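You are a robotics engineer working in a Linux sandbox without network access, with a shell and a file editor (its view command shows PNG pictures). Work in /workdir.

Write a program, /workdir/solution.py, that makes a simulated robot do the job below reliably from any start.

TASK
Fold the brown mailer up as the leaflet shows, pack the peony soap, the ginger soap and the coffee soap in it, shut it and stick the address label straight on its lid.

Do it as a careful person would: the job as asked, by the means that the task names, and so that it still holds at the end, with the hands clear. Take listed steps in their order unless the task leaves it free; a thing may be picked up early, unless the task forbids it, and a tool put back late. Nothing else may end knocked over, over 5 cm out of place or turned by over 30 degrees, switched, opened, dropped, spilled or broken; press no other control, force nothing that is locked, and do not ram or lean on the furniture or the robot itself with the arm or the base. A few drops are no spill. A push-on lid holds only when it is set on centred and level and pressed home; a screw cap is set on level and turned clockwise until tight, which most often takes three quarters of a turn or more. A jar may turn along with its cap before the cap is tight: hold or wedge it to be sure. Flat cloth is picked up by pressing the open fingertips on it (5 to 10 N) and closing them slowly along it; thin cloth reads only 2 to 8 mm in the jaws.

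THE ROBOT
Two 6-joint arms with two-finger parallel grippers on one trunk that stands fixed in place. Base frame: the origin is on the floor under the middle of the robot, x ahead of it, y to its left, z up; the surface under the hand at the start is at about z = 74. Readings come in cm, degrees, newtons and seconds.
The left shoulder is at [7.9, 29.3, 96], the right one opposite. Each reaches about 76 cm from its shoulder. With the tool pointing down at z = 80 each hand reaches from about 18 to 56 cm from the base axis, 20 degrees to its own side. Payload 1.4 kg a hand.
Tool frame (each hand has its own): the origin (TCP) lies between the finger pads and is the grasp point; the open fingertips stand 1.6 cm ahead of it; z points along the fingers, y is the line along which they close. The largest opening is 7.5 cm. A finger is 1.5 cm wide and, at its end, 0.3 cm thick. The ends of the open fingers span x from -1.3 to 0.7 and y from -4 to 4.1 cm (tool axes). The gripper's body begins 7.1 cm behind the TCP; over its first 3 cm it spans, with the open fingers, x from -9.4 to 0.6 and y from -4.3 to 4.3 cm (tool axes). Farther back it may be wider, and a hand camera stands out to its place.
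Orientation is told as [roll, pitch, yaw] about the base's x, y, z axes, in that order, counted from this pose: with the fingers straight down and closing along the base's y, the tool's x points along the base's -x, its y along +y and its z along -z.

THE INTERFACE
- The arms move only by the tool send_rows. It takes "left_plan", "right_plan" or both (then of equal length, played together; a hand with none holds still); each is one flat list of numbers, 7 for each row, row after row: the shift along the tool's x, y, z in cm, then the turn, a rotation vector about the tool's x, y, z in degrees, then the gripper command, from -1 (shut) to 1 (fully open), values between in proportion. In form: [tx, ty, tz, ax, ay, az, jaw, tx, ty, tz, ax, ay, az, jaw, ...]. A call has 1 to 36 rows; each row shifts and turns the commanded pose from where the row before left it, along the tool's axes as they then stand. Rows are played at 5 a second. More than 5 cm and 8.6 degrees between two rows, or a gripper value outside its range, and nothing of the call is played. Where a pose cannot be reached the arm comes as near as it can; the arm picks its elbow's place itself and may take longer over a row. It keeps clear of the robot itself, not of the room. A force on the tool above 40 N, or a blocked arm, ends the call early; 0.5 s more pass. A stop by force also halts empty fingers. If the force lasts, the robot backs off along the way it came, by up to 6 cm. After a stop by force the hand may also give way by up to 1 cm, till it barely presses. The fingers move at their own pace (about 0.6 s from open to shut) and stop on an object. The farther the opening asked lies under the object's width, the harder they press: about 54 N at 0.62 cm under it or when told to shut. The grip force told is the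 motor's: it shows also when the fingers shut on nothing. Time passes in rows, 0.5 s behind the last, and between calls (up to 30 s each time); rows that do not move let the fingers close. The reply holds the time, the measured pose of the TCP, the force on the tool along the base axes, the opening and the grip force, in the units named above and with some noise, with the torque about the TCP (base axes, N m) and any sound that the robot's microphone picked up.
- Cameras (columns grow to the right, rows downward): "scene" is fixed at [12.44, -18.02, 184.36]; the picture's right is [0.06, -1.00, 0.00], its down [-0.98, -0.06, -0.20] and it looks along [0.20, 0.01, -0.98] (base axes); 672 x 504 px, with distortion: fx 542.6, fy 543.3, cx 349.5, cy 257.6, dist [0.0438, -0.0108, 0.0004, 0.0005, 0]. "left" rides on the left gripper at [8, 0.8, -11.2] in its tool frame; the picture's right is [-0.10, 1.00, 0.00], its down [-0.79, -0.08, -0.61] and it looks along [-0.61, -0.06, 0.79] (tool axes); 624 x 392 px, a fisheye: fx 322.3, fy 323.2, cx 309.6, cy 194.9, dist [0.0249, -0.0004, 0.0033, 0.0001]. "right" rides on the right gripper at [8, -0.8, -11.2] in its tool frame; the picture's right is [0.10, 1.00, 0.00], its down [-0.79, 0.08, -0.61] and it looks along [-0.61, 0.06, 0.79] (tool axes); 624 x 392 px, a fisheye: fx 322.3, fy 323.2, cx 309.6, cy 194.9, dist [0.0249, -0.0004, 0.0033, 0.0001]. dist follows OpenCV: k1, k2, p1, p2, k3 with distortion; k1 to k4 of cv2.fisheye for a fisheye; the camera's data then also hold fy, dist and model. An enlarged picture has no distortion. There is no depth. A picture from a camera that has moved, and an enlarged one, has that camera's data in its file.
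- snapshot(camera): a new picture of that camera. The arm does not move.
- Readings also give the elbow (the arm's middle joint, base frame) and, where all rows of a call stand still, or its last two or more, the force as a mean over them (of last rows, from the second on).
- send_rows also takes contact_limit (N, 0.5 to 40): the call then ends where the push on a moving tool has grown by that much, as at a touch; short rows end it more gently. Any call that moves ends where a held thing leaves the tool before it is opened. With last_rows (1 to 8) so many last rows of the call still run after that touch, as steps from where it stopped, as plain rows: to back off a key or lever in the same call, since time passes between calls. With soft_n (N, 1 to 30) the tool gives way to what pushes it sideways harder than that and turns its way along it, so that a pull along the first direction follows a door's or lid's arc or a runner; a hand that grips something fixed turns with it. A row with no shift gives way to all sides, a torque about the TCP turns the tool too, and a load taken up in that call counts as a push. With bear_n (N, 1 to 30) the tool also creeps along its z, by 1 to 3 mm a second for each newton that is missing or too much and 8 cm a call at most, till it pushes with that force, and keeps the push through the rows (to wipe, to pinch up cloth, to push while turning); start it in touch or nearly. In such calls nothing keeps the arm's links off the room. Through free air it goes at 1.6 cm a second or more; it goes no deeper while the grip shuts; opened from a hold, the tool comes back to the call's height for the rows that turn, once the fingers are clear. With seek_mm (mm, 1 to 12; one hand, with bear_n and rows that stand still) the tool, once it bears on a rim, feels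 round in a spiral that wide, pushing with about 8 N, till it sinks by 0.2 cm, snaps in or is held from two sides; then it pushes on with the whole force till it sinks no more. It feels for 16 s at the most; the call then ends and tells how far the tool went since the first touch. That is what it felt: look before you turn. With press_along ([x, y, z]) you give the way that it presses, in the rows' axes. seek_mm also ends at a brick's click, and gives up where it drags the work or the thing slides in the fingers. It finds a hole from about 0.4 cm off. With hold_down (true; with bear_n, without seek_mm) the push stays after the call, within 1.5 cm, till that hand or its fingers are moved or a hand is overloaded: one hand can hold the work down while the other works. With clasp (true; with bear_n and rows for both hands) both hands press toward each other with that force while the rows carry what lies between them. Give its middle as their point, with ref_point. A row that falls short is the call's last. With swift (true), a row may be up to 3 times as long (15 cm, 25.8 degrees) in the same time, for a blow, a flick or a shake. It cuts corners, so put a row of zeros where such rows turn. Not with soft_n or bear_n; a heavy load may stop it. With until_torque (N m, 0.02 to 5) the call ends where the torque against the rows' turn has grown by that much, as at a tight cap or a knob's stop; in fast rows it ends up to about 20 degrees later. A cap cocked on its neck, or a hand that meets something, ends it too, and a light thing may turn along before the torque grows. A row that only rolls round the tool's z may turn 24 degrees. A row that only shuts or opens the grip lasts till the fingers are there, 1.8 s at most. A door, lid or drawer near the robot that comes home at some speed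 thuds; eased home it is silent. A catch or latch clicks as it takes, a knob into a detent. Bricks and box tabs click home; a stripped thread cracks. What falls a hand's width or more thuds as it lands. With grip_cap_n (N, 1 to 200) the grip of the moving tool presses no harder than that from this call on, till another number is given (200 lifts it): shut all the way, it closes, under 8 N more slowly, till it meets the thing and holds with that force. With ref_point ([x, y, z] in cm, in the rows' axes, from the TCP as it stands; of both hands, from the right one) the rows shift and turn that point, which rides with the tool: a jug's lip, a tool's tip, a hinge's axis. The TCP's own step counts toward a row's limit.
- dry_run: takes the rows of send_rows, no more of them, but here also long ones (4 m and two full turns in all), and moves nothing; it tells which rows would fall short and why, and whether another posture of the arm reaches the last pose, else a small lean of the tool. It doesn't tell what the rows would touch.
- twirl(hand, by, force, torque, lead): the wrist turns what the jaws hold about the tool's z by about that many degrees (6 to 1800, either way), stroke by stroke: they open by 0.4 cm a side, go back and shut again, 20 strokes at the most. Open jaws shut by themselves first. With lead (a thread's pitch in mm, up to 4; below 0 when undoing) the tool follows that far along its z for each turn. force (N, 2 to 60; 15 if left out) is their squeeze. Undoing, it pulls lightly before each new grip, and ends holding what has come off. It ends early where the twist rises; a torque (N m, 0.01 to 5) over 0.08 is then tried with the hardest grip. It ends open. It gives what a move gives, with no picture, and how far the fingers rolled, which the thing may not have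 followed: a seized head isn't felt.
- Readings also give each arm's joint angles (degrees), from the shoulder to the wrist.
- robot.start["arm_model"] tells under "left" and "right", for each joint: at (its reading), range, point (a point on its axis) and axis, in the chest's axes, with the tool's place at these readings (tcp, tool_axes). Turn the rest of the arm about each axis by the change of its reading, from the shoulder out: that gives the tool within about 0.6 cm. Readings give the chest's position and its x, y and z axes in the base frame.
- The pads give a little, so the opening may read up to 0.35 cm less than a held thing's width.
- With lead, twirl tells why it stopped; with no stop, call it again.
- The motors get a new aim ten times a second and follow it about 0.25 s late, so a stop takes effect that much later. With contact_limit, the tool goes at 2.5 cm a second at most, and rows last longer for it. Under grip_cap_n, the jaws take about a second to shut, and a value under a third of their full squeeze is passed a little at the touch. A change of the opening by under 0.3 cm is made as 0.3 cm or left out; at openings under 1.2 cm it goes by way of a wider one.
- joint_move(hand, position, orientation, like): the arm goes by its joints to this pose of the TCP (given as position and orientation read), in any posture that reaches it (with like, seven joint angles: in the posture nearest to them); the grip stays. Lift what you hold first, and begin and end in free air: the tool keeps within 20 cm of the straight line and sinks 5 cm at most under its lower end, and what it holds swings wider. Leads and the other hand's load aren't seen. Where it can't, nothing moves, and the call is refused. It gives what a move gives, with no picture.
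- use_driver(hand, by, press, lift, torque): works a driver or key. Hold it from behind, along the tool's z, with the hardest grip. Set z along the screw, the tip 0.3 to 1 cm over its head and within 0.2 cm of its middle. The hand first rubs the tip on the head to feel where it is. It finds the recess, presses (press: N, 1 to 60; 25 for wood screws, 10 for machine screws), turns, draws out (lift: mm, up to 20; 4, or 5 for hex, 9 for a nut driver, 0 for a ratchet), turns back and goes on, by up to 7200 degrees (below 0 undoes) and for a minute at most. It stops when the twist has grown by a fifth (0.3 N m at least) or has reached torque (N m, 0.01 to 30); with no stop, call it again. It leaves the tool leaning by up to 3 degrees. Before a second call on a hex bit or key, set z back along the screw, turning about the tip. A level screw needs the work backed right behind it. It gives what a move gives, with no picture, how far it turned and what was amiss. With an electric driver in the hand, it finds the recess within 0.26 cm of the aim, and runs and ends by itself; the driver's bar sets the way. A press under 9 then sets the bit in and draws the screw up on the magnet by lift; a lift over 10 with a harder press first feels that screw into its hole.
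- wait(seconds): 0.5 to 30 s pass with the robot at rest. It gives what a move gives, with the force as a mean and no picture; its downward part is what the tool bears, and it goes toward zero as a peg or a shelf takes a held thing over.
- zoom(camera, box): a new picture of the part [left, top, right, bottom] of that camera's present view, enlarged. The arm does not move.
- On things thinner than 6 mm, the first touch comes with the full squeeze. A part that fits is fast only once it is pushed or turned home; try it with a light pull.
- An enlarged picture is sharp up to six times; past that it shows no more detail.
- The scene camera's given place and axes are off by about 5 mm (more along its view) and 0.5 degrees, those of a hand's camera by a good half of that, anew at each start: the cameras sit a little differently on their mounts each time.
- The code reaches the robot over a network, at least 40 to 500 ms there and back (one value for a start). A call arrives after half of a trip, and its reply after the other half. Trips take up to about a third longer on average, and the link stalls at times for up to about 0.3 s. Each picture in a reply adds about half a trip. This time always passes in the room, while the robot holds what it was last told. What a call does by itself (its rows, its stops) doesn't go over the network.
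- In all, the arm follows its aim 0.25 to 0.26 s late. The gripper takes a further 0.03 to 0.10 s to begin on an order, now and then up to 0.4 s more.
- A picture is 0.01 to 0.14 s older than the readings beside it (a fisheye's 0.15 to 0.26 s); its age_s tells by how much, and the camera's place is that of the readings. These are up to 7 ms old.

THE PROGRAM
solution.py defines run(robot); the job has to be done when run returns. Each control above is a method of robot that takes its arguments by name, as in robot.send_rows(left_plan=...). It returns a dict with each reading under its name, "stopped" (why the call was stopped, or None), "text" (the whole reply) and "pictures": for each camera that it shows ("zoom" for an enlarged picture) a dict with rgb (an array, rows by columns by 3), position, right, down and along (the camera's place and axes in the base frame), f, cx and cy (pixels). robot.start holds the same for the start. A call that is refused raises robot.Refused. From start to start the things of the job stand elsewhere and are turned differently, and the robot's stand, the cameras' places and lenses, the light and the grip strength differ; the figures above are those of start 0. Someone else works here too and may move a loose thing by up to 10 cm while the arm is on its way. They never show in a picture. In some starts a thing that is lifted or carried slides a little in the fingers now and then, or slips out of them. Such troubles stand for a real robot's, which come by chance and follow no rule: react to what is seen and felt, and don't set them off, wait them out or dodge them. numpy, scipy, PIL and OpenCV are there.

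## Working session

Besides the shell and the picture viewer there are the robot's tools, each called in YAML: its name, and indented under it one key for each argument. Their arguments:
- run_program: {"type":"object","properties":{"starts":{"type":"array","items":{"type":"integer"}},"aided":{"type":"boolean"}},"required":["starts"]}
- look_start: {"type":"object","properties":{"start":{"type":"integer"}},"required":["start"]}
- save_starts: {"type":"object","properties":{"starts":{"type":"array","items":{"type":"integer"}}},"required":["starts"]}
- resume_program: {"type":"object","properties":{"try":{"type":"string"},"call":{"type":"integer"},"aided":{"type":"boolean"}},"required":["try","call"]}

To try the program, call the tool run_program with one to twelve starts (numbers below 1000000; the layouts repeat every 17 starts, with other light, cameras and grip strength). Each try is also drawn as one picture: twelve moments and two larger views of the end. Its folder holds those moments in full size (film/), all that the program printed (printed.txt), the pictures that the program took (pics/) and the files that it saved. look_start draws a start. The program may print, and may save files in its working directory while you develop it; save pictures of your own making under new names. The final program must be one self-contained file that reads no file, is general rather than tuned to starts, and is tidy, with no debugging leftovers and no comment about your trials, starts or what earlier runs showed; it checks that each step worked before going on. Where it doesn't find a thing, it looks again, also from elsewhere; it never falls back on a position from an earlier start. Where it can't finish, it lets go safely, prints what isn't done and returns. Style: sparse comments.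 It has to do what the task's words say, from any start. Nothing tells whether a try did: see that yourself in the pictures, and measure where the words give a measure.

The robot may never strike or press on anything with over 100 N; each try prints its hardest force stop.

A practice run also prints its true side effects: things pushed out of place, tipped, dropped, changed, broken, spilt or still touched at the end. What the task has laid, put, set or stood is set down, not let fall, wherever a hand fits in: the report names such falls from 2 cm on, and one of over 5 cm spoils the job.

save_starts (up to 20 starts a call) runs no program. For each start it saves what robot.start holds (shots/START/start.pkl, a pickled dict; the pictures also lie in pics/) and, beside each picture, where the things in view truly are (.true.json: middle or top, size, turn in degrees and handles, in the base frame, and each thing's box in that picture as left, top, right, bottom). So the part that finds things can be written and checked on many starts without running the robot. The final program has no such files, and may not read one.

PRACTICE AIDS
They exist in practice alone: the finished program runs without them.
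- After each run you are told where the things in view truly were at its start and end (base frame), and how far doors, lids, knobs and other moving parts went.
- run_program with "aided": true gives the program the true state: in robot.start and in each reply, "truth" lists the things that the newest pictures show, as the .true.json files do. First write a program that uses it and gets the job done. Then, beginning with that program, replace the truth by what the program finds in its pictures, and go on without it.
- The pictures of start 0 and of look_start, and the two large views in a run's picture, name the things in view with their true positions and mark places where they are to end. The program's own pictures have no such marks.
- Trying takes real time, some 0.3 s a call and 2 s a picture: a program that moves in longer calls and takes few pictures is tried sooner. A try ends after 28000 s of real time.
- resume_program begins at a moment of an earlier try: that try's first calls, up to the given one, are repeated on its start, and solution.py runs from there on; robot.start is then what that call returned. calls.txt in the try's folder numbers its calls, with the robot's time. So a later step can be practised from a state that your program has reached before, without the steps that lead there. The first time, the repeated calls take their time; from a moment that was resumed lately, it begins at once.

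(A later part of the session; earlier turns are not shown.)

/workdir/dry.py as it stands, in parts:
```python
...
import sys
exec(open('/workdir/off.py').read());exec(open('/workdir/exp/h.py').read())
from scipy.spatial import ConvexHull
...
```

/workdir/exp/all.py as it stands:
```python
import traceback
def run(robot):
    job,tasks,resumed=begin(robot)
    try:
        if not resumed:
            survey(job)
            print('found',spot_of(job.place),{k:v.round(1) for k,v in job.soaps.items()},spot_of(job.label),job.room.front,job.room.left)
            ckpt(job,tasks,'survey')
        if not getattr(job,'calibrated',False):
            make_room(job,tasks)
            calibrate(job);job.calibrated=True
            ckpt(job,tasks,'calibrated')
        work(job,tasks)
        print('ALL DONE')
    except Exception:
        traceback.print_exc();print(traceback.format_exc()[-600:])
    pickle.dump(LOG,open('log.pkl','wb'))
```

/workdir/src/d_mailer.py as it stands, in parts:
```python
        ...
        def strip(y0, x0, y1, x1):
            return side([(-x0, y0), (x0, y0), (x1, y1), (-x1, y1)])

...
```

run_program:
  starts: [0,1,4,10]
  aided: true

```text
start 0: the program ran to its end; ended at 321 s after 149 calls; force stops 0; side effects: none; picture: runs/074_start0/film.png
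truly, at the start (base frame, cm): brown mailer middle [45.0, -3.6, 74.1], turned -120.0 degrees; peony soap middle [26.4, 17.3, 75.0], turned 1.0 degrees; brown mailer inside top [45.4, -3.8, 74.3], turned -120.0 degrees; ginger soap middle [38.5, 25.2, 75.0], turned -83.0 degrees; coffee soap middle [50.2, 24.1, 75.0], turned 161.0 degrees; address label middle [28.6, -42.6, 81.6], turned -104.0 degrees; brown mailer left front ear middle [43.8, 12.4, 74.1], turned to -0.0 degrees (shut 90.0, open 0.0); brown mailer right front ear middle [30.5, -10.3, 74.1], turned to -0.0 degrees (shut 90.0, open 0.0); brown mailer right wall top middle [35.9, -19.1, 74.1], turned to 0.0 degrees (shut 90.0, open 0.0); brown mailer right outer wall middle [37.8, -15.9, 74.1], turned to -0.0 degrees (shut 90.0, open 0.0); brown mailer front wall middle [37.0, 1.1, 74.1], turned to 0.0 degrees (shut 90.0, open 0.0); brown mailer right inner wall middle [34.0, -22.3, 74.1], turned to 0.0 degrees (shut 90.0, open 0.0); brown mailer left outer wall middle [52.3, 8.7, 74.1], turned to -0.0 degrees (shut 90.0, open 0.0); brown mailer left wall top middle [54.1, 11.9, 74.1], turned to 0.0 degrees (shut 90.0, open 0.0); brown mailer left inner wall middle [56.0, 15.1, 74.1], turned to 0.0 degrees (shut 90.0, open 0.0); brown mailer right back ear middle [46.3, -19.6, 74.1], turned to 0.0 degrees (shut 90.0, open 0.0)
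truly, at the end (base frame, cm): brown mailer middle [47.0, -2.4, 74.2], turned -120.0 degrees; peony soap middle [26.4, 17.3, 75.0], turned 1.0 degrees; brown mailer inside top [47.3, -2.6, 74.3], turned -120.0 degrees; ginger soap middle [63.0, 21.9, 75.0], turned -23.0 degrees; coffee soap middle [54.7, 28.1, 75.0], turned -180.0 degrees; address label middle [28.6, -42.6, 81.6], turned -104.0 degrees; brown mailer right outer wall middle [39.9, -14.8, 74.1], turned to -0.0 degrees (shut 90.0, open 0.0); brown mailer right wall top middle [38.1, -18.0, 74.2], turned to 0.2 degrees (shut 90.0, open 0.0); brown mailer right inner wall middle [36.2, -21.2, 74.2], turned to -0.0 degrees (shut 90.0, open 0.0); brown mailer right back ear middle [48.4, -18.3, 74.2], turned to 0.0 degrees (shut 90.0, open 0.0); brown mailer right front ear middle [32.5, -9.2, 74.2], turned to 0.0 degrees (shut 90.0, open 0.0); brown mailer back wall middle [55.1, -7.0, 74.1], turned to -0.0 degrees (shut 90.0, open 0.0); brown mailer front wall middle [38.9, 2.2, 74.2], turned to 0.0 degrees (shut 90.0, open 0.0); brown mailer right lid wing middle [56.9, -22.2, 74.2], turned to 0.0 degrees (shut 90.0, open 0.0); brown mailer left front ear middle [45.6, 13.6, 74.2], turned to 0.0 degrees (shut 90.0, open 0.0); brown mailer lid middle [63.0, -11.5, 74.1], turned to -0.0 degrees (shut 90.0, open 0.0)
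truly, parts that move: brown mailer left front ear turns from 90 (shut) to 0 (open) degrees: -0 at the start, -0 to -0 on the way, 0 at the end; brown mailer right front ear turns from 90 (shut) to 0 (open) degrees: -0 at the start, -0 to -0 on the way, 0 at the end; brown mailer right wall top turns from 90 (shut) to 0 (open) degrees: 0 at the start, 0 to 0.2 on the way, 0.2 at the end; brown mailer right outer wall turns from 90 (shut) to 0 (open) degrees: -0 at the start, -0 to -0 on the way, -0 at the end; brown mailer front wall turns from 90 (shut) to 0 (open) degrees: 0 at the start, 0 to 0 on the way, 0 at the end; brown mailer right inner wall turns from 90 (shut) to 0 (open) degrees: 0 at the start, 0 to 0 on the way, -0 at the end; brown mailer left outer wall turns from 90 (shut) to 0 (open) degrees: -0 at the start, -0 to -0 on the way, 0 at the end; brown mailer left wall top turns from 90 (shut) to 0 (open) degrees: 0 at the start, 0 to 0.1 on the way, 0.1 at the end
row 9 (row 9: joint 4 at its end (1 is at the shoulder); short by 0.3 cm and 0.0 degrees)
slid l[-18.4 8.4 3.5] e[-4.3 -1.5 3.2][-0. 6. -1.] x[ 3. -1. -12.] w0.0 g41 r[-0.1 14. 0.1] e[-0.2 -0.2 -0.2][-1. 0. -0.] x[-1. -1. -4.] w0.0 g42 M[ 1.2 -0.2] 1  
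  look113 [422 449] [ 46.1  -2.2 -29.8] [ 1.  -0.3 -0.2] 
seek 0.17 0.57 M[1. 0.2] -0  
plan [[39.0, 0.0, 0.0], [39.0, 4.0, -5.0]] [] M[1. 0.2] -0  
  look116 [341 365] [ 46.2  -2.2 -29.8] [ 0.9 -0.3 -0.2] 
seek 1.12 1.12 M[1. 0.2] -0  
slid l[-18.6 9. 3.5] e[-4.4 -1.5 3.2][-0. 6. -1.] x[ 3. -1. -12.] w0.0 g42 r[-0.7 14.2 0.1] e[-0.4 0.4 -0.1][ 0. 1. -0.] x[-2. -1. -5.] w0.0 g39 M[0.5 0.4] -0  
  look122 [425 451] [ 45.8  -1.7 -30.7] [ 1.  -0.4  0.7] 
seek 0.17 0.63 M[1.1 0.2] 1  
plan [[39.0, 0.0, 0.0], [39.0, 4.0, -5.0]] [] M[1.1 0.2] 1  
  look125 [328 355] [ 45.8  -1.7 -30.6] [ 1.  -0.4  0.6] 
seek 1.07 1.07 M[1. 0.2] 1  
slid l[-18.1 8.5 3.3] e[-4.3 -1.6 3. ][-1. 6. -1.] x[ 3. -1. -11.] w0.0 g42 r[ 0.8 13.2 0.1] e[ 0.4 -0.8 -0.1][-2. -1. 0.] x[-1. -1. -3.] w0.0 g41 M[ 1.4 -0. ] 1  
  look131 [434 457] [ 46.1  -2.2 -29.8] [ 0.9 -0.3 -0.2] 
seek 0.19 0.46 M[1. 0.2] -0  
plan [[39.0, 0.0, 0.0], [39.0, 4.0, -5.0]] [] M[1. 0.2] -0  
  look134 [344 363] [ 46.   -2.2 -29.8] [ 1.  -0.3 -0.2] 
seek 1.13 1.13 M[1. 0.2] -0  
slid l[-18.6 9.1 3.6] e[-4.5 -1.4 3.3][-0. 6. -1.] x[ 3. -1. -12.] w0.0 g40 r[-0.5 14.1 0.1] e[-0.3 0.3 -0.2][ 0. 1. -0.] x[-2. -1. -6.] w0.0 g41 M[0.6 0.5] -1  
  look140 [426 452] [ 45.8  -1.8 -30.9] [ 1.  -0.3 -0.1] 
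seek 0.18 0.53 M[1.1 0.2] -0  
plan [[39.0, 0.0, 0.0], [39.0, 4.0, -5.0]] [] M[1.1 0.2] -0  
  look143 [324 350] [ 45.8  -1.7 -30.8] [ 1.  -0.4 -0.2] 
seek 1.07 1.07 M[1.1 0.2] -0  
slid l[-18.3 8.6 3.5] e[-4.4 -1.5 3.2][-0. 6. -1.] x[ 3. -1. -12.] w0.0 g41 r[ 1.1 13.2 0.1] e[ 0.6 -0.8 -0.2][-2. -1. 0.] x[-1. -1. -3.] w0.0 g42 M[1.4 0.1] 1  
  look149 [437 456] [ 46.   -2.1 -30.1] [ 1.  -0.3  0.1] 
seek 0.15 0.45 M[1. 0.2] 0  
Traceback (most recent call last):
  File "solution.py", line 2462, in run
    make_room(job,tasks)
    ~~~~~~~~~^^^^^^^^^^^
  File "solution.py", line 1651, in make_room
    raise Failed("no room could be made for the work")
<run_path>.Failed: no room could be made for the work
Traceback (most recent call last):
  File "solution.py", line 2462, in run
    make_room(job,tasks)
    ~~~~~~~~~^^^^^^^^^^^
  File "solution.py", line 1651, in make_room
    raise Failed("no room could be made for the work")
<run_path>.Failed: no room could be made for the work

start 1: the program ran to its end; ended at 665 s after 335 calls; force stops 2, the hardest at 40 N; side effects: coffee soap was let fall 2 cm into its place; picture: runs/074_start1/film.png
truly, at the start (base frame, cm): brown mailer middle [46.1, -0.1, 74.1], turned -91.0 degrees; peony soap middle [30.3, 29.5, 75.0], turned -85.0 degrees; brown mailer inside top [46.5, -0.2, 74.3], turned -91.0 degrees; ginger soap middle [38.9, 29.1, 75.0], turned -59.0 degrees; coffee soap middle [65.8, 25.4, 75.0], turned 155.0 degrees; address label middle [48.2, -31.2, 81.6], turned -115.0 degrees; brown mailer left front ear middle [37.0, 13.1, 74.1], turned to -0.0 degrees (shut 90.0, open 0.0); brown mailer left inner wall middle [46.3, 21.5, 74.1], turned to 0.0 degrees (shut 90.0, open 0.0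); brown mailer left wall top middle [46.2, 17.8, 74.1], turned to 0.0 degrees (shut 90.0, open 0.0); brown mailer front wall middle [36.8, -0.1, 74.1], turned to 0.0 degrees (shut 90.0, open 0.0); brown mailer right front ear middle [36.8, -13.2, 74.1], turned to -0.0 degrees (shut 90.0, open 0.0); brown mailer left outer wall middle [46.2, 14.1, 74.1], turned to -0.0 degrees (shut 90.0, open 0.0); brown mailer right outer wall middle [45.9, -14.4, 74.1], turned to -0.0 degrees (shut 90.0, open 0.0); brown mailer right wall top middle [45.9, -18.1, 74.1], turned to 0.0 degrees (shut 90.0, open 0.0); brown mailer left back ear middle [55.4, 12.9, 74.1], turned to 0.0 degrees (shut 90.0, open 0.0); brown mailer right inner wall middle [45.9, -21.8, 74.1], turned to 0.0 degrees (shut 90.0, open 0.0)
truly, at the end (base frame, cm): brown mailer middle [27.9, 0.5, 74.1], turned -74.0 degrees; peony soap middle [27.6, 6.6, 75.3], turned -165.0 degrees; brown mailer inside top [28.3, 0.6, 74.3], turned -74.0 degrees; ginger soap middle [29.1, 1.1, 75.3], turned 16.0 degrees; coffee soap middle [30.6, -4.7, 75.3], turned -164.0 degrees; address label middle [48.2, -31.2, 81.6], turned -115.0 degrees; brown mailer right lid wing middle [30.3, -8.3, 83.3], turned to 103.1 degrees (shut 90.0, open 0.0); brown mailer right wall top middle [30.7, -9.6, 81.0], turned to 85.3 degrees (shut 90.0, open 0.0); brown mailer right outer wall middle [30.8, -9.9, 77.6], turned to 89.6 degrees (shut 90.0, open 0.0); brown mailer right inner wall middle [30.6, -9.2, 77.7], turned to 94.1 degrees (shut 90.0, open 0.0); brown mailer right front ear middle [27.6, -10.5, 77.4], turned to 89.5 degrees (shut 90.0, open 0.0); brown mailer tuck flap middle [23.5, -0.7, 91.2], turned to 0.7 degrees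 (shut 90.0, open 0.0); brown mailer left lid wing middle [25.3, 9.3, 83.3], turned to 103.2 degrees (shut 90.0, open 0.0); brown mailer lid middle [29.5, 1.0, 85.0], turned to 44.1 degrees (shut 90.0, open 0.0); brown mailer left wall top middle [25.0, 10.6, 81.0], turned to 87.4 degrees (shut 90.0, open 0.0); brown mailer left outer wall middle [24.9, 11.0, 77.6], turned to 89.6 degrees (shut 90.0, open 0.0)
truly, parts that move: brown mailer left front ear turns from 90 (shut) to 0 (open) degrees: -0 at the start, -78.3 to 172 on the way, 89.5 at the end; brown mailer left inner wall turns from 90 (shut) to 0 (open) degrees: 0 at the start, 0 to 122.8 on the way, 92 at the end; brown mailer left wall top turns from 90 (shut) to 0 (open) degrees: 0 at the start, -0.6 to 88.1 on the way, 87.4 at the end; brown mailer front wall turns from 90 (shut) to 0 (open) degrees: 0 at the start, 0 to 161.5 on the way, 89.6 at the end; brown mailer right front ear turns from 90 (shut) to 0 (open) degrees: -0 at the start, -78.3 to 172 on the way, 89.5 at the end; brown mailer left outer wall turns from 90 (shut) to 0 (open) degrees: -0 at the start, -0.1 to 90.5 on the way, 89.6 at the end; brown mailer right outer wall turns from 90 (shut) to 0 (open) degrees: -0 at the start, -0.1 to 90.4 on the way, 89.6 at the end; brown mailer right wall top turns from 90 (shut) to 0 (open) degrees: 0 at the start, -0.7 to 86.2 on the way, 85.3 at the end
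8 g41 M[ 0.1 -0.5] -0 rw172 
turned l[ 5.1 1.6 19.4] e[0.9 1.1 0.6][-8. 5. 5.] x[-9. 3. 1.] w2.7 g54 M[ 2.9 -0.3] 12 tilt12 z75.9 lw103 L33 rw168 T19 
start l[ 5.9 1.1 23.1] e[0.7 0.1 0.8][-1. -2. 1.] x[-0. -3. -7.] w3.2 M[3.3 0.3] -0 B91 L8 rw172 T7 
t49 l[ 5.5 0.8 22.9] e[ 2.5 -0.2 2. ][-1. -7. 0.] x[-4. -2. -7.] w4.5 r[ 6.3 5.9 13.9] e[ 1. -0.4 -0.1][-1. -6. -2.] x[-1. 5. -1.] w0.8 g47 M[2.4 0.1] -0 L7 
t68 l[ 5.4 0.8 22.5] e[ 3.2 -0.2 2.6][-2. -9. 0.] x[ -4. -1. -11.] w5.3 r[ 6.3 5.9 13.8] e[ 1. -0.4 -0.2][-0. -7. -2.] x[-1. 5. -1.] w0.8 g46 M[2.4 0. ] 1  
t87 l[ 6.3 0.9 20.8] e[ 4.5 -0.1 2.2][ -2. -12. 1.] x[ -4. -1. -11.] w5.5 r[ 6.1 5.9 14. ] e[ 0.8 -0.4 -0. ][-1. -7. -3.] x[-3. 4. -2.] w0.8 g47 M[2.4 0. ] 1  
t102 l[ 6.6 1. 19.8] e[ 4.9 -0. 2.1][ -3. -13. 1.] x[ -4. -1. -12.] w5.1 r[ 6.2 6. 13.9] e[ 0.9 -0.3 -0.1][-1. -7. -3.] x[-3. 4. -2.] w0.8 g47 M[2.4 0. ] 1  
t116 l[ 5.6 1.7 17.4] e[3.6 0.7 0.6][-0. -9. 1.] x[ -4. -3. -10.] w3.5 r[ 5.2 5.5 14. ] e[-0.1 -0.9 -0. ][-1. -6. -4.] x[-2. 5. -1.] w0.8 g48 M[1.1 0.2] 4  
corner l[ 2.8 1.7 16.6] e[ 0.9 0.7 -0.2][ 2. -3. 0.] x[-1. -1. -5.] w3.5 M[-0.3 -0.3] 10 L14 rw103 T4 
stop r[8.9 1.2 3.4] e[-0.1 0.1 -0.5][ 0. 1. -0.] x[ 0. -1. -1.] w5.0 M[-0.5 -0.3] 10 L28 
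low44 l[-0.6 2. 12.6] e[3. 1. 0.7][ 2. -6. 2.] x[ 3. -4. -9.] w3.8 r[4.1 2. 4.1] e[-2.3 0.5 -0.4][ 2. 5. -0.] x[-1. -1. -0.] w5.0 M[-2.6 -0.6] 14  
low56 l[-1.6 1.9 11.2] e[2.7 0.9 1.4][ 1. -5. 3.] x[ 6. -6. -10.] w3.8 r[3.7 2. 4. ] e[-2.8 0.5 -0.5][ 2. 7. -0.] x[-1. -1. -0.] w5.0 M[-3.2 -0.7] 16 L39 
low66 l[-1.6 1.8 10.1] e[3.1 0.8 2.2][ 1. -6. 3.] x[ 8. -6. -9.] w3.8 r[3.5 2. 4.1] e[-2.9 0.5 -0.4][ 2. 7. -0.] x[-1. -1. -0.] w5.0 M[-3.3 -0.7] 16 L49 
opened l[-0.9 1.1 10.6] e[1. 0.1 1. ][-1. -1. 1.] x[ 1. -2. -8.] w6.8 M[-8.2 -1.4] 23 F90 L70 
pressed l[-1.8 1.3 8.7] e[0.5 0.3 1.9][-2. 1. 3.] x[ 13. -13. -32.] w7.1 M[-8.6 -1.3] 24 L78 
  look335 [187 431] [27.7  0.1 16.4] [ 0.2  0.4 -0.4] rw100/103 rt90/85 ri90/94 T53/1 lw100/103 L47/44
seek 0.11 0.41 M[0.3 0.3] -0 L44 T1 
== call 335 t665 NOT DONE
Traceback (most recent call last):
  File "solution.py", line 2465, in run
    work(job,tasks)
    ~~~~^^^^^^^^^^^
  File "solution.py", line 2341, in work
    raise Failed(task.trouble)
<run_path>.Failed: the lid is not shut
Traceback (most recent call last):
  File "solution.py", line 2465, in run
    work(job,tasks)
    ~~~~^^^^^^^^^^^
  File "solution.py", line 2341, in work
    raise Failed(task.trouble)
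<run_path>.Failed: the lid is not shut

start 4: the program ran to its end; ended at 338 s after 165 calls; force stops 0; side effects: none; picture: runs/074_start4/film.png
truly, at the start (base frame, cm): brown mailer middle [42.6, 8.1, 74.1], turned -72.0 degrees; peony soap middle [34.9, 39.2, 75.0], turned -101.0 degrees; brown mailer inside top [43.0, 8.3, 74.3], turned -72.0 degrees; ginger soap middle [45.6, 38.6, 75.0], turned 83.0 degrees; coffee soap middle [60.7, 37.3, 75.0], turned -105.0 degrees; address label middle [54.9, -25.2, 81.6], turned -90.0 degrees; brown mailer left inner wall middle [35.8, 28.7, 74.1], turned to 0.0 degrees (shut 90.0, open 0.0); brown mailer left wall top middle [36.9, 25.2, 74.1], turned to 0.0 degrees (shut 90.0, open 0.0); brown mailer front wall middle [33.8, 5.2, 74.1], turned to 0.0 degrees (shut 90.0, open 0.0); brown mailer left outer wall middle [38.1, 21.6, 74.1], turned to -0.0 degrees (shut 90.0, open 0.0); brown mailer left front ear middle [29.8, 17.7, 74.1], turned to -0.0 degrees (shut 90.0, open 0.0); brown mailer right front ear middle [38.1, -7.2, 74.1], turned to -0.0 degrees (shut 90.0, open 0.0); brown mailer left back ear middle [47.2, 23.5, 74.1], turned to 0.0 degrees (shut 90.0, open 0.0); brown mailer right outer wall middle [47.1, -5.4, 74.1], turned to -0.0 degrees (shut 90.0, open 0.0); brown mailer right wall top middle [48.3, -8.9, 74.1], turned to 0.0 degrees (shut 90.0, open 0.0); brown mailer left lid wing middle [56.3, 25.6, 74.1], turned to 0.0 degrees (shut 90.0, open 0.0)
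truly, at the end (base frame, cm): brown mailer middle [39.4, 9.3, 74.1], turned -93.0 degrees; peony soap middle [35.4, 42.5, 75.0], turned -180.0 degrees; brown mailer inside top [39.8, 9.2, 74.3], turned -93.0 degrees; ginger soap middle [47.2, 40.4, 75.0], turned -1.0 degrees; coffee soap middle [60.7, 37.3, 75.0], turned -105.0 degrees; address label middle [54.9, -25.2, 81.6], turned -90.0 degrees; brown mailer right back ear middle [48.0, -4.3, 74.2], turned to 0.0 degrees (shut 90.0, open 0.0); brown mailer right outer wall middle [38.7, -5.0, 74.2], turned to 0.1 degrees (shut 90.0, open 0.0); brown mailer right wall top middle [38.6, -8.7, 74.2], turned to 0.0 degrees (shut 90.0, open 0.0); brown mailer right lid wing middle [57.3, -3.8, 74.2], turned to 0.2 degrees (shut 90.0, open 0.0); brown mailer right inner wall middle [38.4, -12.4, 74.2], turned to -0.2 degrees (shut 90.0, open 0.0); brown mailer back wall middle [48.7, 8.8, 74.1], turned to -0.0 degrees (shut 90.0, open 0.0); brown mailer right front ear middle [29.9, -3.5, 75.5], turned to 0.0 degrees (shut 90.0, open 0.0); brown mailer lid middle [57.8, 8.4, 74.2], turned to 0.0 degrees (shut 90.0, open 0.0); brown mailer front wall middle [30.4, 9.7, 75.5], turned to 24.3 degrees (shut 90.0, open 0.0); foot bung middle [39.0, -40.5, 75.7], turned -90.0 degrees
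truly, parts that move: brown mailer left inner wall turns from 90 (shut) to 0 (open) degrees: 0 at the start, 0 to 59.9 on the way, 25.9 at the end; brown mailer left wall top turns from 90 (shut) to 0 (open) degrees: 0 at the start, -0.5 to 1.2 on the way, -0.5 at the end; brown mailer front wall turns from 90 (shut) to 0 (open) degrees: 0 at the start, 0 to 57.4 on the way, 24.3 at the end; brown mailer left outer wall turns from 90 (shut) to 0 (open) degrees: -0 at the start, -0.1 to 0.1 on the way, 0 at the end; brown mailer left front ear turns from 90 (shut) to 0 (open) degrees: -0 at the start, -0 to 0.1 on the way, 0 at the end; brown mailer right front ear turns from 90 (shut) to 0 (open) degrees: -0 at the start, -0 to -0 on the way, 0 at the end; brown mailer left back ear turns from 90 (shut) to 0 (open) degrees: 0 at the start, 0 to 55.5 on the way, 23.4 at the end; brown mailer right outer wall turns from 90 (shut) to 0 (open) degrees: -0 at the start, -0 to 0.2 on the way, 0.1 at the end
e right back ear flap would not lift way 5 ease 14 at [39.13 8.89 -1.18] M[0.5 0.3] -1  
  look127 [117 124] [39.2  8.8 -1.2] [ 0.4  0.4 -0.8] F27/24
seek 0.37 0.37 M[0.4 0.4] -1  
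clamp l[ 8.1 -13.5 -0.1] e[-0.5 0.1 -0.3][ 0. 1. -1.] x[ 0. 0. -14.] w5.1 g6 M[0.4 0.2] -1  
rolled l[ 7.6 -12.2 1.6] e[-1. -0.1 -0.9][ 1. 2. -1.] x[-1. 2. -8.] w3.7 M[0.3 0.4] -1  
  look135 [122 131] [39.   9.  -1.6] [ 0.5  0.2 -0.4] F27/24
seek 0.43 0.43 M[0.5 0.2] -0  
== call 135 t277 NOT DONE
plan [] M[0.5 0.2] -0  
* the right back ear flap would not lift way 5 ease 14 at [39. 8.99 -1.65] M[0.5 0.2] -0  
  look137 [112 123] [39.   8.9 -1.6] [ 0.5  0.3 -0.4] F27/24
seek 0.37 0.37 M[0.5 0.3] -0  
clamp l[ 8.2 -13.6 -0.1] e[-0.4 0. -0.2][ 0. 1. -1.] x[ 0. 0. -14.] w5.1 g8 M[ 0.5 -0. ] -0  
rolled l[ 7.6 -12.3 1.7] e[-1. -0.1 -0.8][ 0. 1. -1.] x[-1. 3. -9.] w3.7 M[0.4 0.3] -0  
  look145 [120 130] [38.9  9.3 -1.8] [ 0.5  0.1 -0.2] F27/24
seek 0.43 0.43 M[0.5 0.2] -0  
== call 145 t297 NOT DONE
plan [] M[0.5 0.2] -0  
* the right back ear flap would not lift way 4 ease 14 at [38.86 9.26 -1.8 ] M[0.5 0.2] -0  
  look147 [109 121] [39.   9.2 -1.8] [ 0.4  0.2 -0.2] F27/24
seek 0.36 0.36 M[0.4 0.2] -0  
clamp l[ 8.2 -13.6 -0.2] e[-0.4 -0. -0.3][ 0. 1. -0.] x[ -0. 1. -14.] w5.1 g7 M[0.4 0. ] -0  
rolled l[ 7.8 -12.3 1.8] e[-0.8 -0.2 -0.7][-0. 1. -1.] x[ -1. 2. -10.] w3.9 M[0.4 0. ] -1  
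  look155 [120 129] [38.9  9.1 -2.1] [ 0.5  0.2 -0.9] F27/24
seek 0.43 0.43 M[0.5 0.2] -1  
== call 155 t318 NOT DONE
plan [] M[0.5 0.2] -1  
* the right back ear flap would not lift way 4 ease 14 at [38.93 9.1 -2.06] M[0.5 0.2] -1  
  look157 [113 122] [39.   9.1 -2. ] [ 0.4  0.2 -1. ] F27/24
seek 0.37 0.37 M[0.4 0.2] -1  
clamp l[ 8. -13.6 -0.1] e[-0.6 0. -0.3][-0. 1. -0.] x[ 0. 1. -14.] w5.1 g6 M[0.4 0.1] -1  
rolled l[ 7.5 -12.4 1.6] e[-1.1 -0.3 -0.8][ 1. 1. -1.] x[-1. 3. -8.] w3.7 M[0.4 0.1] -1  
  look165 [121 129] [39.   9.  -2.2] [ 0.4  0.3 -0.8] F27/24
seek 0.43 0.43 M[0.4 0.3] -1  
== call 165 t337 NOT DONE
Traceback (most recent call last):
  File "solution.py", line 2465, in run
    work(job,tasks)
    ~~~~^^^^^^^^^^^
  File "solution.py", line 2341, in work
    raise Failed(task.trouble)
<run_path>.Failed: the right back ear flap would not lift
Traceback (most recent call last):
  File "solution.py", line 2465, in run
    work(job,tasks)
    ~~~~^^^^^^^^^^^
  File "solution.py", line 2341, in work
    raise Failed(task.trouble)
<run_path>.Failed: the right back ear flap would not lift

start 10: the program ran to its end; ended at 614 s after 304 calls; force stops 2, the hardest at 40 N; side effects: none; picture: runs/074_start10/film.png
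truly, at the start (base frame, cm): brown mailer middle [37.3, -3.3, 74.1], turned -107.0 degrees; peony soap middle [35.1, 31.4, 75.0], turned -165.0 degrees; brown mailer inside top [37.7, -3.4, 74.3], turned -107.0 degrees; ginger soap middle [59.8, 26.1, 75.0], turned -124.0 degrees; coffee soap middle [49.0, 29.2, 75.0], turned -1.0 degrees; address label middle [38.6, -40.0, 81.6], turned -86.0 degrees; brown mailer right outer wall middle [33.2, -16.9, 74.1], turned to -0.0 degrees (shut 90.0, open 0.0); brown mailer front wall middle [28.4, -0.6, 74.1], turned to 0.0 degrees (shut 90.0, open 0.0); brown mailer right front ear middle [24.7, -13.2, 74.1], turned to -0.0 degrees (shut 90.0, open 0.0); brown mailer right wall top middle [32.1, -20.5, 74.1], turned to 0.0 degrees (shut 90.0, open 0.0); brown mailer back wall middle [46.2, -6.0, 74.1], turned to -0.0 degrees (shut 90.0, open 0.0); brown mailer right back ear middle [42.3, -18.5, 74.1], turned to 0.0 degrees (shut 90.0, open 0.0); brown mailer right inner wall middle [31.0, -24.0, 74.1], turned to 0.0 degrees (shut 90.0, open 0.0); brown mailer left front ear middle [32.3, 11.9, 74.1], turned to -0.0 degrees (shut 90.0, open 0.0); brown mailer left outer wall middle [41.4, 10.3, 74.1], turned to -0.0 degrees (shut 90.0, open 0.0); brown mailer right lid wing middle [51.4, -20.3, 74.1], turned to 0.0 degrees (shut 90.0, open 0.0)
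truly, at the end (base frame, cm): brown mailer middle [39.1, 1.3, 74.1], turned -91.0 degrees; peony soap middle [56.1, 34.1, 77.0], turned -179.0 degrees; brown mailer inside top [39.5, 1.3, 74.3], turned -91.0 degrees; ginger soap middle [63.2, 28.5, 75.0], turned 164.0 degrees; coffee soap middle [55.5, 34.6, 75.0], turned 0.0 degrees; address label middle [38.6, -40.0, 81.6], turned -86.0 degrees; brown mailer left lid wing middle [45.4, 13.5, 86.7], turned to 0.1 degrees (shut 90.0, open 0.0); brown mailer left wall top middle [39.3, 11.8, 80.9], turned to 90.4 degrees (shut 90.0, open 0.0); brown mailer tuck flap middle [45.5, 1.2, 95.5], turned to 0.0 degrees (shut 90.0, open 0.0); label feeder middle [43.9, -39.6, 77.7], turned -86.0 degrees; brown mailer left outer wall middle [39.3, 12.2, 77.6], turned to 89.6 degrees (shut 90.0, open 0.0); brown mailer left inner wall middle [39.3, 11.5, 77.6], turned to 89.0 degrees (shut 90.0, open 0.0); brown mailer left back ear middle [42.6, 11.8, 77.5], turned to 89.5 degrees (shut 90.0, open 0.0); brown mailer lid middle [45.3, 1.2, 86.7], turned to -0.7 degrees (shut 90.0, open 0.0); foot bung middle [34.0, -50.5, 75.7], turned -90.0 degrees; brown mailer front wall middle [33.2, 1.4, 77.5], turned to 89.2 degrees (shut 90.0, open 0.0)
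truly, parts that move: brown mailer right outer wall turns from 90 (shut) to 0 (open) degrees: -0 at the start, -0.1 to 90.4 on the way, 89.6 at the end; brown mailer front wall turns from 90 (shut) to 0 (open) degrees: 0 at the start, 0 to 161.9 on the way, 89.2 at the end; brown mailer right front ear turns from 90 (shut) to 0 (open) degrees: -0 at the start, -78.8 to 172 on the way, 89.5 at the end; brown mailer right wall top turns from 90 (shut) to 0 (open) degrees: 0 at the start, -0.9 to 89.9 on the way, 89.5 at the end; brown mailer back wall turns from 90 (shut) to 0 (open) degrees: -0 at the start, -0.1 to 89.2 on the way, 89.2 at the end; brown mailer right back ear turns from 90 (shut) to 0 (open) degrees: 0 at the start, 0 to 172 on the way, 89.5 at the end; brown mailer right inner wall turns from 90 (shut) to 0 (open) degrees: 0 at the start, 0 to 123.2 on the way, 89.9 at the end; brown mailer left front ear turns from 90 (shut) to 0 (open) degrees: -0 at the start, -78.8 to 172 on the way, 89.5 at the end
 8 (right hand): the held thing left the tool; the commanded pose is now the measured one
press r[ 1.5 10. 1. ] e[-0.9 -0. -0.7][ 0. 1. -1.] x[ 3. 2. -19.] w0.9 M[0.4 0. ] 1 ri116 rt63 
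release r[2.3 9.2 2.1] e[-0.1 -0.6 0.4][-1. -0. -0.] x[ 1. 1. -5.] w1.4 M[0.4 0. ] 1 ri105 rt70 
  !! 270 |stopped in row 11 (right hand): the held thing left the tool; the commanded pose is now the measured one
press r[1.5 9.9 0.9] e[-0.9 -0.1 -0.8][-0. 1. -1.] x[ 3. 2. -19.] w1.1 g3 M[0.4 0. ] 1 ri109 
release r[2.3 9.2 2. ] e[-0.1 -0.6 0.3][-2. -0. -0.] x[ 1. 1. -5.] w1.4 M[0.4 0. ] 1  
press r[1.5 9.8 0.9] e[-0.9 -0.1 -0.8][-0. 1. -1.] x[ 3. 2. -20.] w1.1 g7 M[0.4 0. ] 1  
release r[2.3 9.2 2. ] e[-0.1 -0.6 0.3][-2. -0. -0.] x[ 1. 1. -5.] w1.3 M[0.4 0. ] 1  
press r[ 1.5 10. 0.7] e[-0.9 -0. -1. ][ 0. 1. -1.] x[ 3. 2. -21.] w1.0 g3 M[0.4 0. ] 1 ri90 rt90 |heard: click, click
release r[2.3 9.1 1.9] e[-0.1 -0.7 0.2][-2. -0. -0.] x[ 1. 1. -5.] w1.4 M[0.4 0. ] 1  
  !! 278 |stopped in row 2 (left hand): the force on the tool passed its limit at 40 N (the readings are from after the stop); the commanded pose is now the measured one
  look281 [478 636] [ 38.4   7.5 -10.4] [ 0.3 -0.1  0.4] li90/87
seek 1.46 1.46 M[ 0.3 -0.1] 0 li87 lt92 
== call 281 t568 ok
plan [[39.0, 2.0, 0.0]] [] M[ 0.3 -0.1] 0  
wall l[ 2.1 10.7 2.3] e[-0.3 0.1 -0.3][0. 1. 0.] x[ 0. -0. 1.] w0.9 g60 M[ 0.3 -0.1] 0 B89 
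  look289 [501 638] [38.8  1.5 -1. ] [ 0.3 -0.2 -0. ] 
seek 1.56 1.56 M[ 0.3 -0.2] -0 li89 lt90 
plan [] M[ 0.3 -0.2] -0  
* the peony soap is not packed way 0 ease 14 at [38.83 1.5 -0.99] M[ 0.3 -0.2] -0  
Traceback (most recent call last):
  File "solution.py", line 2465, in run
    work(job,tasks)
    ~~~~^^^^^^^^^^^
  File "solution.py", line 2346, in work
    task.attempt(job, way)
    ~~~~~~~~~~~~^^^^^^^^^^
  File "solution.py", line 1687, in attempt
    grasp = take_soap(job, kind, packing_grasps())
  File "solution.py", line 1567, in take_soap
    raise Failed(f"the {kind} soap was not found")
<run_path>.Failed: the peony soap was not found
Traceback (most recent call last):
  File "solution.py", line 2465, in run
    work(job,tasks)
    ~~~~^^^^^^^^^^^
  File "solution.py", line 2346, in work
    task.attempt(job, way)
    ~~~~~~~~~~~~^^^^^^^^^^
  File "solution.py", line 1687, in attempt
    grasp = take_soap(job, kind, packing_grasps())
  File "solution.py", line 1567, in take_soap
    raise Failed(f"the {kind} soap was not found")
<run_path>.Failed: the peony soap was not found
```

```bash
cd /workdir && python3 - <<'E'
s=open('exp/h.py').read()
s='''
import builtins as _b
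_LOGF=[None]
def print(*a,flush=False,show=False,**k):
    if _LOGF[0] is None: _LOGF[0]=open('log.txt','w')
    _b.print(*a,file=_LOGF[0],flush=True,**k)
    if show: _b.print(*a,**k)
'''+s
open('exp/h.py','w').write(s)
s=open('exp/all.py').read()
s=s.replace("print('ALL DONE')","print('ALL DONE',show=True)").replace("traceback.print_exc();print(traceback.format_exc()[-600:])","print(traceback.format_exc());print(traceback.format_exc().strip().split('\\n')[-1],show=True)")
open('exp/all.py','w').write(s)
E
head -50 runs/074_start0/printed.txt | cut -c1-230; echo; head -40 runs/074_start10/printed.txt | cut -c1-230
```

```text
  look10 [1037 1151] [ 44.1  -3.3 -31.1] [ 0.9 -0.3  1.1] 
found [ 44.13  -3.25 -31.15] {'peony': array([25.9, 17.4,  0.2]), 'ginger': array([38.1, 25.4, 97.6]), 'coffee': array([ 49.9,  24.2, 160.8])} [ 27.41 -41.76 -15.18] 19.0 32.5
== call 13 t20 survey
plan [[39.0, 0.0, 0.0], [39.0, 4.0, -5.0]] ['peony', 'ginger', 'coffee'] M[0.9 0.2] 1  
coffee (0, 15, 180, 0, 0) [ 0.38 -0.04 1.2 ] 0.82 M[0.9 0.2] 1  
soap l[-9. 26.6 0.6] e[-0.1 -0. 0. ][-0. 0. 0.] x[ 0. 0. -2.] w4.6 g27 M[0.9 0.2] 1  
laid [ 55. 28. 180.] 14 l[-7.1 32.3 0.8] e[-0.2 -0. 0.4][-0. 1. 0.] x[ 2. 1. -5.] w4.6 g27 M[0.9 0.2] 1  
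plan [[39.0, 0.0, 0.0], [39.0, 4.0, -5.0]] ['peony', 'ginger'] M[0.9 0.2] 1  
ginger (0, 15, 180, 0, 0) [-0.12 -0.38 0. ] 0.85 M[0.9 0.2] 1  
soap l[-20.4 20.7 0.4] e[-0.5 -0.3 -0.2][-0. 1. 1.] x[ 0. 0. -1.] w0.0 M[0.9 0.2] 1  
plan [[39.0, 0.0, 0.0], [39.0, 4.0, -5.0]] ['peony', 'ginger'] M[0.9 0.2] 1  
ginger (0, 15, 180, 0, 0) [8.4 1.28 2.2 ] 0.91 M[0.9 0.2] 1  
plan [[39.0, 0.0, 0.0], [39.0, 4.0, -5.0]] ['peony', 'ginger'] M[0.9 0.2] 1  
ginger (0, 28, 180, 13, 22) [ 0.3 -0.08 0. ] 0.85 M[0.9 0.2] 1  
soap l[-13.1 26.5 1.3] e[-0.1 0. 0.2][ 0. -0. 0.] x[ 1. 0. -3.] w4.8 g26 M[0.9 0.2] 1  
laid [ 63. 22. 135.] 9 l[ 3.2 31.3 2. ] e[ 0.1 -0.1 1.2][ 0. -0. 0.] x[ 2. 2. -5.] w4.7 g27 M[0.9 0.2] 1  
plan [[39.0, 0.0, 0.0], [39.0, 4.0, -5.0]] ['peony'] M[0.9 0.2] 1  
peony (0, 4, 180, -13, 22) [-0.28 0.4 0. ] 0.84 M[0.9 0.2] 1  
  !! 43 |left hand out of reach, approached as far as the arm can: row 3 (row 3: the arm would meet the robot's body; short by 0.7 cm and 0.0 degrees)
  !! 44 |left hand out of reach, approached as far as the arm can: row 1 (row 1: the arm would meet the robot's body; short by 0.6 cm and 1.0 degrees)
  !! 46 |left hand out of reach, approached as far as the arm can: row 1 (row 1: the arm would meet the robot's body; short by 1.0 cm and 0.0 degrees)
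soap l[-26.6 8.4 3.9] e[ 0.1 -0.1 1.7][ 0. -0. -0.] x[ 1. 5. -22.] w5.3 M[0.9 0.2] 1  
laid [ 27. 26. 120.] 11 l[-29.3 16.1 3. ] e[ 0.5 -0.1 2.1][-0. -0. -0.] x[ 0. -2. -19.] w0.0 M[0.9 0.2] 1  
plan [[39.0, 0.0, 0.0], [39.0, 4.0, -5.0]] ['peony'] M[0.9 0.2] 1  
peony (0, 4, 0, -13, -22) [-0.2 0.2 0.4] 0.96 M[0.9 0.2] 1  
soap l[-26.4 8.2 2.8] e[-0.1 -0.1 1.7][0. 0. 0.] x[ 2. -2. -13.] w0.0 M[0.9 0.2] 1  
plan [[39.0, 0.0, 0.0], [39.0, 4.0, -5.0]] ['peony'] M[0.9 0.2] 1  
peony (0, 4, 180, -13, 22) [-0.2 0.04 0.4 ] 0.84 M[0.9 0.2] 1  
  !! 66 |left hand out of reach, approached as far as the arm can: row 2 (row 2: the arm would meet the robot's body; short by 1.1 cm and 0.0 degrees)
soap l[-26.7 8.4 4. ] e[-0.1 0.1 2.9][0. 0. 0.] x[ 2. 6. -27.] w0.0 M[0.9 0.2] 1  
plan [[39.0, 0.0, 0.0], [39.0, 4.0, -5.0]] [] M[0.9 0.2] 1  
  look71 [321 348] [ 44.1  -3.2 -30.9] [ 0.9 -0.4  0.9] 
seek 0.73 0.73 M[0.9 0.1] 1  
slid l[-15.7 11.5 2.4] e[-2.4 -0.7 2.1][-0. 6. -1.] x[ 3. -2. -15.] w0.0 g41 r[ 1.1 11.8 0.1] e[ 0. -0.1 -0.1][-0. -0. -0.] x[-0. -2. -4.] w0.0 g40 M[1.8 2. ] 1  
  look77 [429 449] [ 45.8  -2.1 -30.7] [ 0.9 -0.3  0.7] 
seek 0.17 0.55 M[0.9 0.2] 1  
plan [[39.0, 0.0, 0.0], [39.0, 4.0, -5.0]] [] M[0.9 0.2] 1  
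  !! 78 |left hand out of reach, approached as far as the arm can: row 7 (row 7: joint 4 at its end (1 is at the shoulder); short by 1.9 cm and 0.0 degrees)
  look80 [169 356] [ 45.8  -2.1 -30.7] [ 0.9 -0.3  0.7] 
seek 0.72 0.72 M[0.9 0.2] 1  |left hand out of reach, approached as far as the arm can: row 7 (row 7: joint 4 at its end (1 is at the shoulder); short by 1.9 cm and 0.0 degrees)
slid l[-18.1 8.9 3.4] e[-4.1 -1.4 3.1][-1. 6. -1.] x[ 3. -1. -14.] w0.0 g41 r[ 0. 13.7 0.1] e[-0.2 -0.1 -0.2][-0. 0. -0.] x[-1. -2. -4.] w0.0 g40 M[1.3 0.6] 1  
  look86 [432 451] [ 46.1  -1.8 -30.5] [ 1.1 -0.4  0.5] 
seek 0.14 0.55 M[1.1 0.2] 0  
plan [[39.0, 0.0, 0.0], [39.0, 4.0, -5.0]] [] M[1.1 0.2] 0  
  look89 [339 358] [ 46.1  -1.8 -30.5] [ 1.1 -0.4  0.5] 
seek 1.08 1.08 M[1.1 0.2] 0  
slid l[-18.3 8.6 3.4] e[-4.2 -1.4 3.1][-1. 6. -1.] x[ 3. -1. -13.] w0.0 g40 r[-0.3 14.2 0.1] e[-0.4 0. -0.2][-0. 1. 0.] x[-1. -2. -4.] w0.0 g42 M[1.1 0.2] 0  
  look95 [429 447] [ 46.2  -1.9 -30.5] [ 1.  -0.3  0.5] 
seek 0.19 0.57 M[1.1 0.2] 1  
plan [[39.0, 0.0, 0.0], [39.0, 4.0, -5.0]] [] M[1.1 0.2] 1  

  look10 [1043 1128] [ 37.   -3.1 -17.3] [ 0.3 -0.2  0.3] 
found [ 36.96  -3.07 -17.3 ] {'peony': array([35.2, 31.3, 14.2]), 'ginger': array([59.7, 25.8, 54.2]), 'coffee': array([49. , 29. , -1.8])} [ 37.89 -39.51   3.  ] 24.5 37.5
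== call 19 t24 survey
plan [[39.0, 2.0, 0.0], [40.5, 8.0, -10.0]] ['peony', 'coffee'] M[ 0.4 -0.1] 0  
coffee (0, 15, 0, 0, 0) [ 0.22 -0.12 0.8 ] 0.92 M[ 0.4 -0.1] 0  
soap l[ 2.4 34.1 0.6] e[ 0.2 -0. -0. ][0. 0. 0.] x[ 0. 0. -3.] w4.6 g30 M[ 0.4 -0.1] 0  
laid [56.5 34. 0. ] 8 l[ 7.1 41.3 0.7] e[-0.5 0.1 0.3][-0. 1. 0.] x[ 1. 0. -4.] w4.6 g30 M[ 0.4 -0.1] 0  
plan [[39.0, 2.0, 0.0], [40.5, 8.0, -10.0]] ['peony'] M[ 0.4 -0.1] 0  
peony (0, 15, 0, 0, 0) [-0.12 -0.2 0.8 ] 0.95 M[ 0.4 -0.1] 0  
soap l[-12.1 31.8 0.7] e[-0.1 -0.2 0.1][ 0. -0. -0.] x[ 0. 0. -1.] w4.6 g30 M[ 0.4 -0.1] 0  
laid [32.5 32. 45. ] 9 l[-15.1 32.2 0.6] e[-0.4 0. 0.3][-0. 1. 0.] x[ 1. 0. -5.] w4.6 g29 M[ 0.4 -0.1] 0  
plan [[39.0, 2.0, 0.0], [40.5, 8.0, -10.0]] [] M[ 0.4 -0.1] 0  
  look39 [352 375] [ 36.9  -3.1 -17.2] [ 0.4 -0.2  0.2] 
seek 1.06 1.06 M[ 0.4 -0.1] 0  
slid l[-1.2 25.6 0.3] e[0.4 0.1 0. ][ 0. -1. 0.] x[-1. 2. -3.] w0.0 g47 r[1.9 2.9 0.5] e[0. 0.6 0.2][ 1. 0. -0.] x[ 0. -4. -9.] w0.0 g45 M[1. 9.3] 4  
  look45 [345 373] [ 40.1   5.9 -13.1] [ 0.5 -0.3  0.1] 
seek 1.07 1.07 M[ 0.5 -0.1] 0  
plan ['peony', 'ginger'] M[ 0.5 -0.1] 0  
ginger (0, 28, 0, 0, 0) [ 2.52 -0.3 2. ] 0.90 M[ 0.5 -0.1] 0  
plan ['peony', 'ginger'] M[ 0.5 -0.1] 0  
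ginger (0, 41, 0, 0, 0) [ 7.12 -0.7 2.8 ] 0.81 M[ 0.5 -0.1] 0  
plan ['peony', 'ginger'] M[ 0.5 -0.1] 0  
ginger (0, 41, 0, -13, -22) [-0.2 -0.42 0. ] 0.97 M[ 0.5 -0.1] 0  
soap l[24. 24.5 0.8] e[-0.1 -0.1 -0.3][-0. -0. -0.] x[ 1. 1. -2.] w4.9 g27 M[ 0.5 -0.1] 0  
laid [62.5 28. 0. ] 7 l[16.6 27.1 1.3] e[-0.2 0.5 0.4][-0. 0. 0.] x[ 2. -1. -3.] w4.7 g28 M[ 0.5 -0.1] 0  
plan ['peony'] M[ 0.5 -0.1] 0  
peony (0, 15, 0, 0, 0) [-0.22 0.58 -0.8 ] 0.79 M[ 0.5 -0.1] 0  
soap l[-13.9 24.5 0.6] e[-0.2 0.2 -0. ][-0. -0. 0.] x[-0. -0. -1.] w4.6 g29 M[ 0.5 -0.1] 0  
laid [56.5 34. 0. ] -0 l[ 9.5 30.9 2.3] e[-0.1 -0.2 2. ][-0. 0. -0.] x[ 2. 1. -9.] w4.6 g28 M[ 0.5 -0.1] 0  
plan [] M[ 0.5 -0.1] 0  
  look71 [457 473] [ 40.2   5.8 -13. ] [ 0.4 -0.2  0. ] 
seek 1.38 1.38 M[ 0.5 -0.1] 0  
  look74 [405 433] [ 40.2   5.8 -13. ] [ 0.4 -0.2 -0. ] 
seek 1.37 1.37 M[ 0.4 -0.1] -0  
  look77 [397 414] [ 40.2   5.8 -12.9] [ 0.4 -0.2 -0.1] 
seek 1.11 1.11 M[ 0.4 -0.1] -0  
  look80 [431 444] [ 40.2   5.8 -12.9] [ 0.4 -0.2 -0.1] 
seek 1.33 1.33 M[ 0.4 -0.1] -0  
== call 80 t146 calibrated
plan [] M[ 0.4 -0.1] -0  
```

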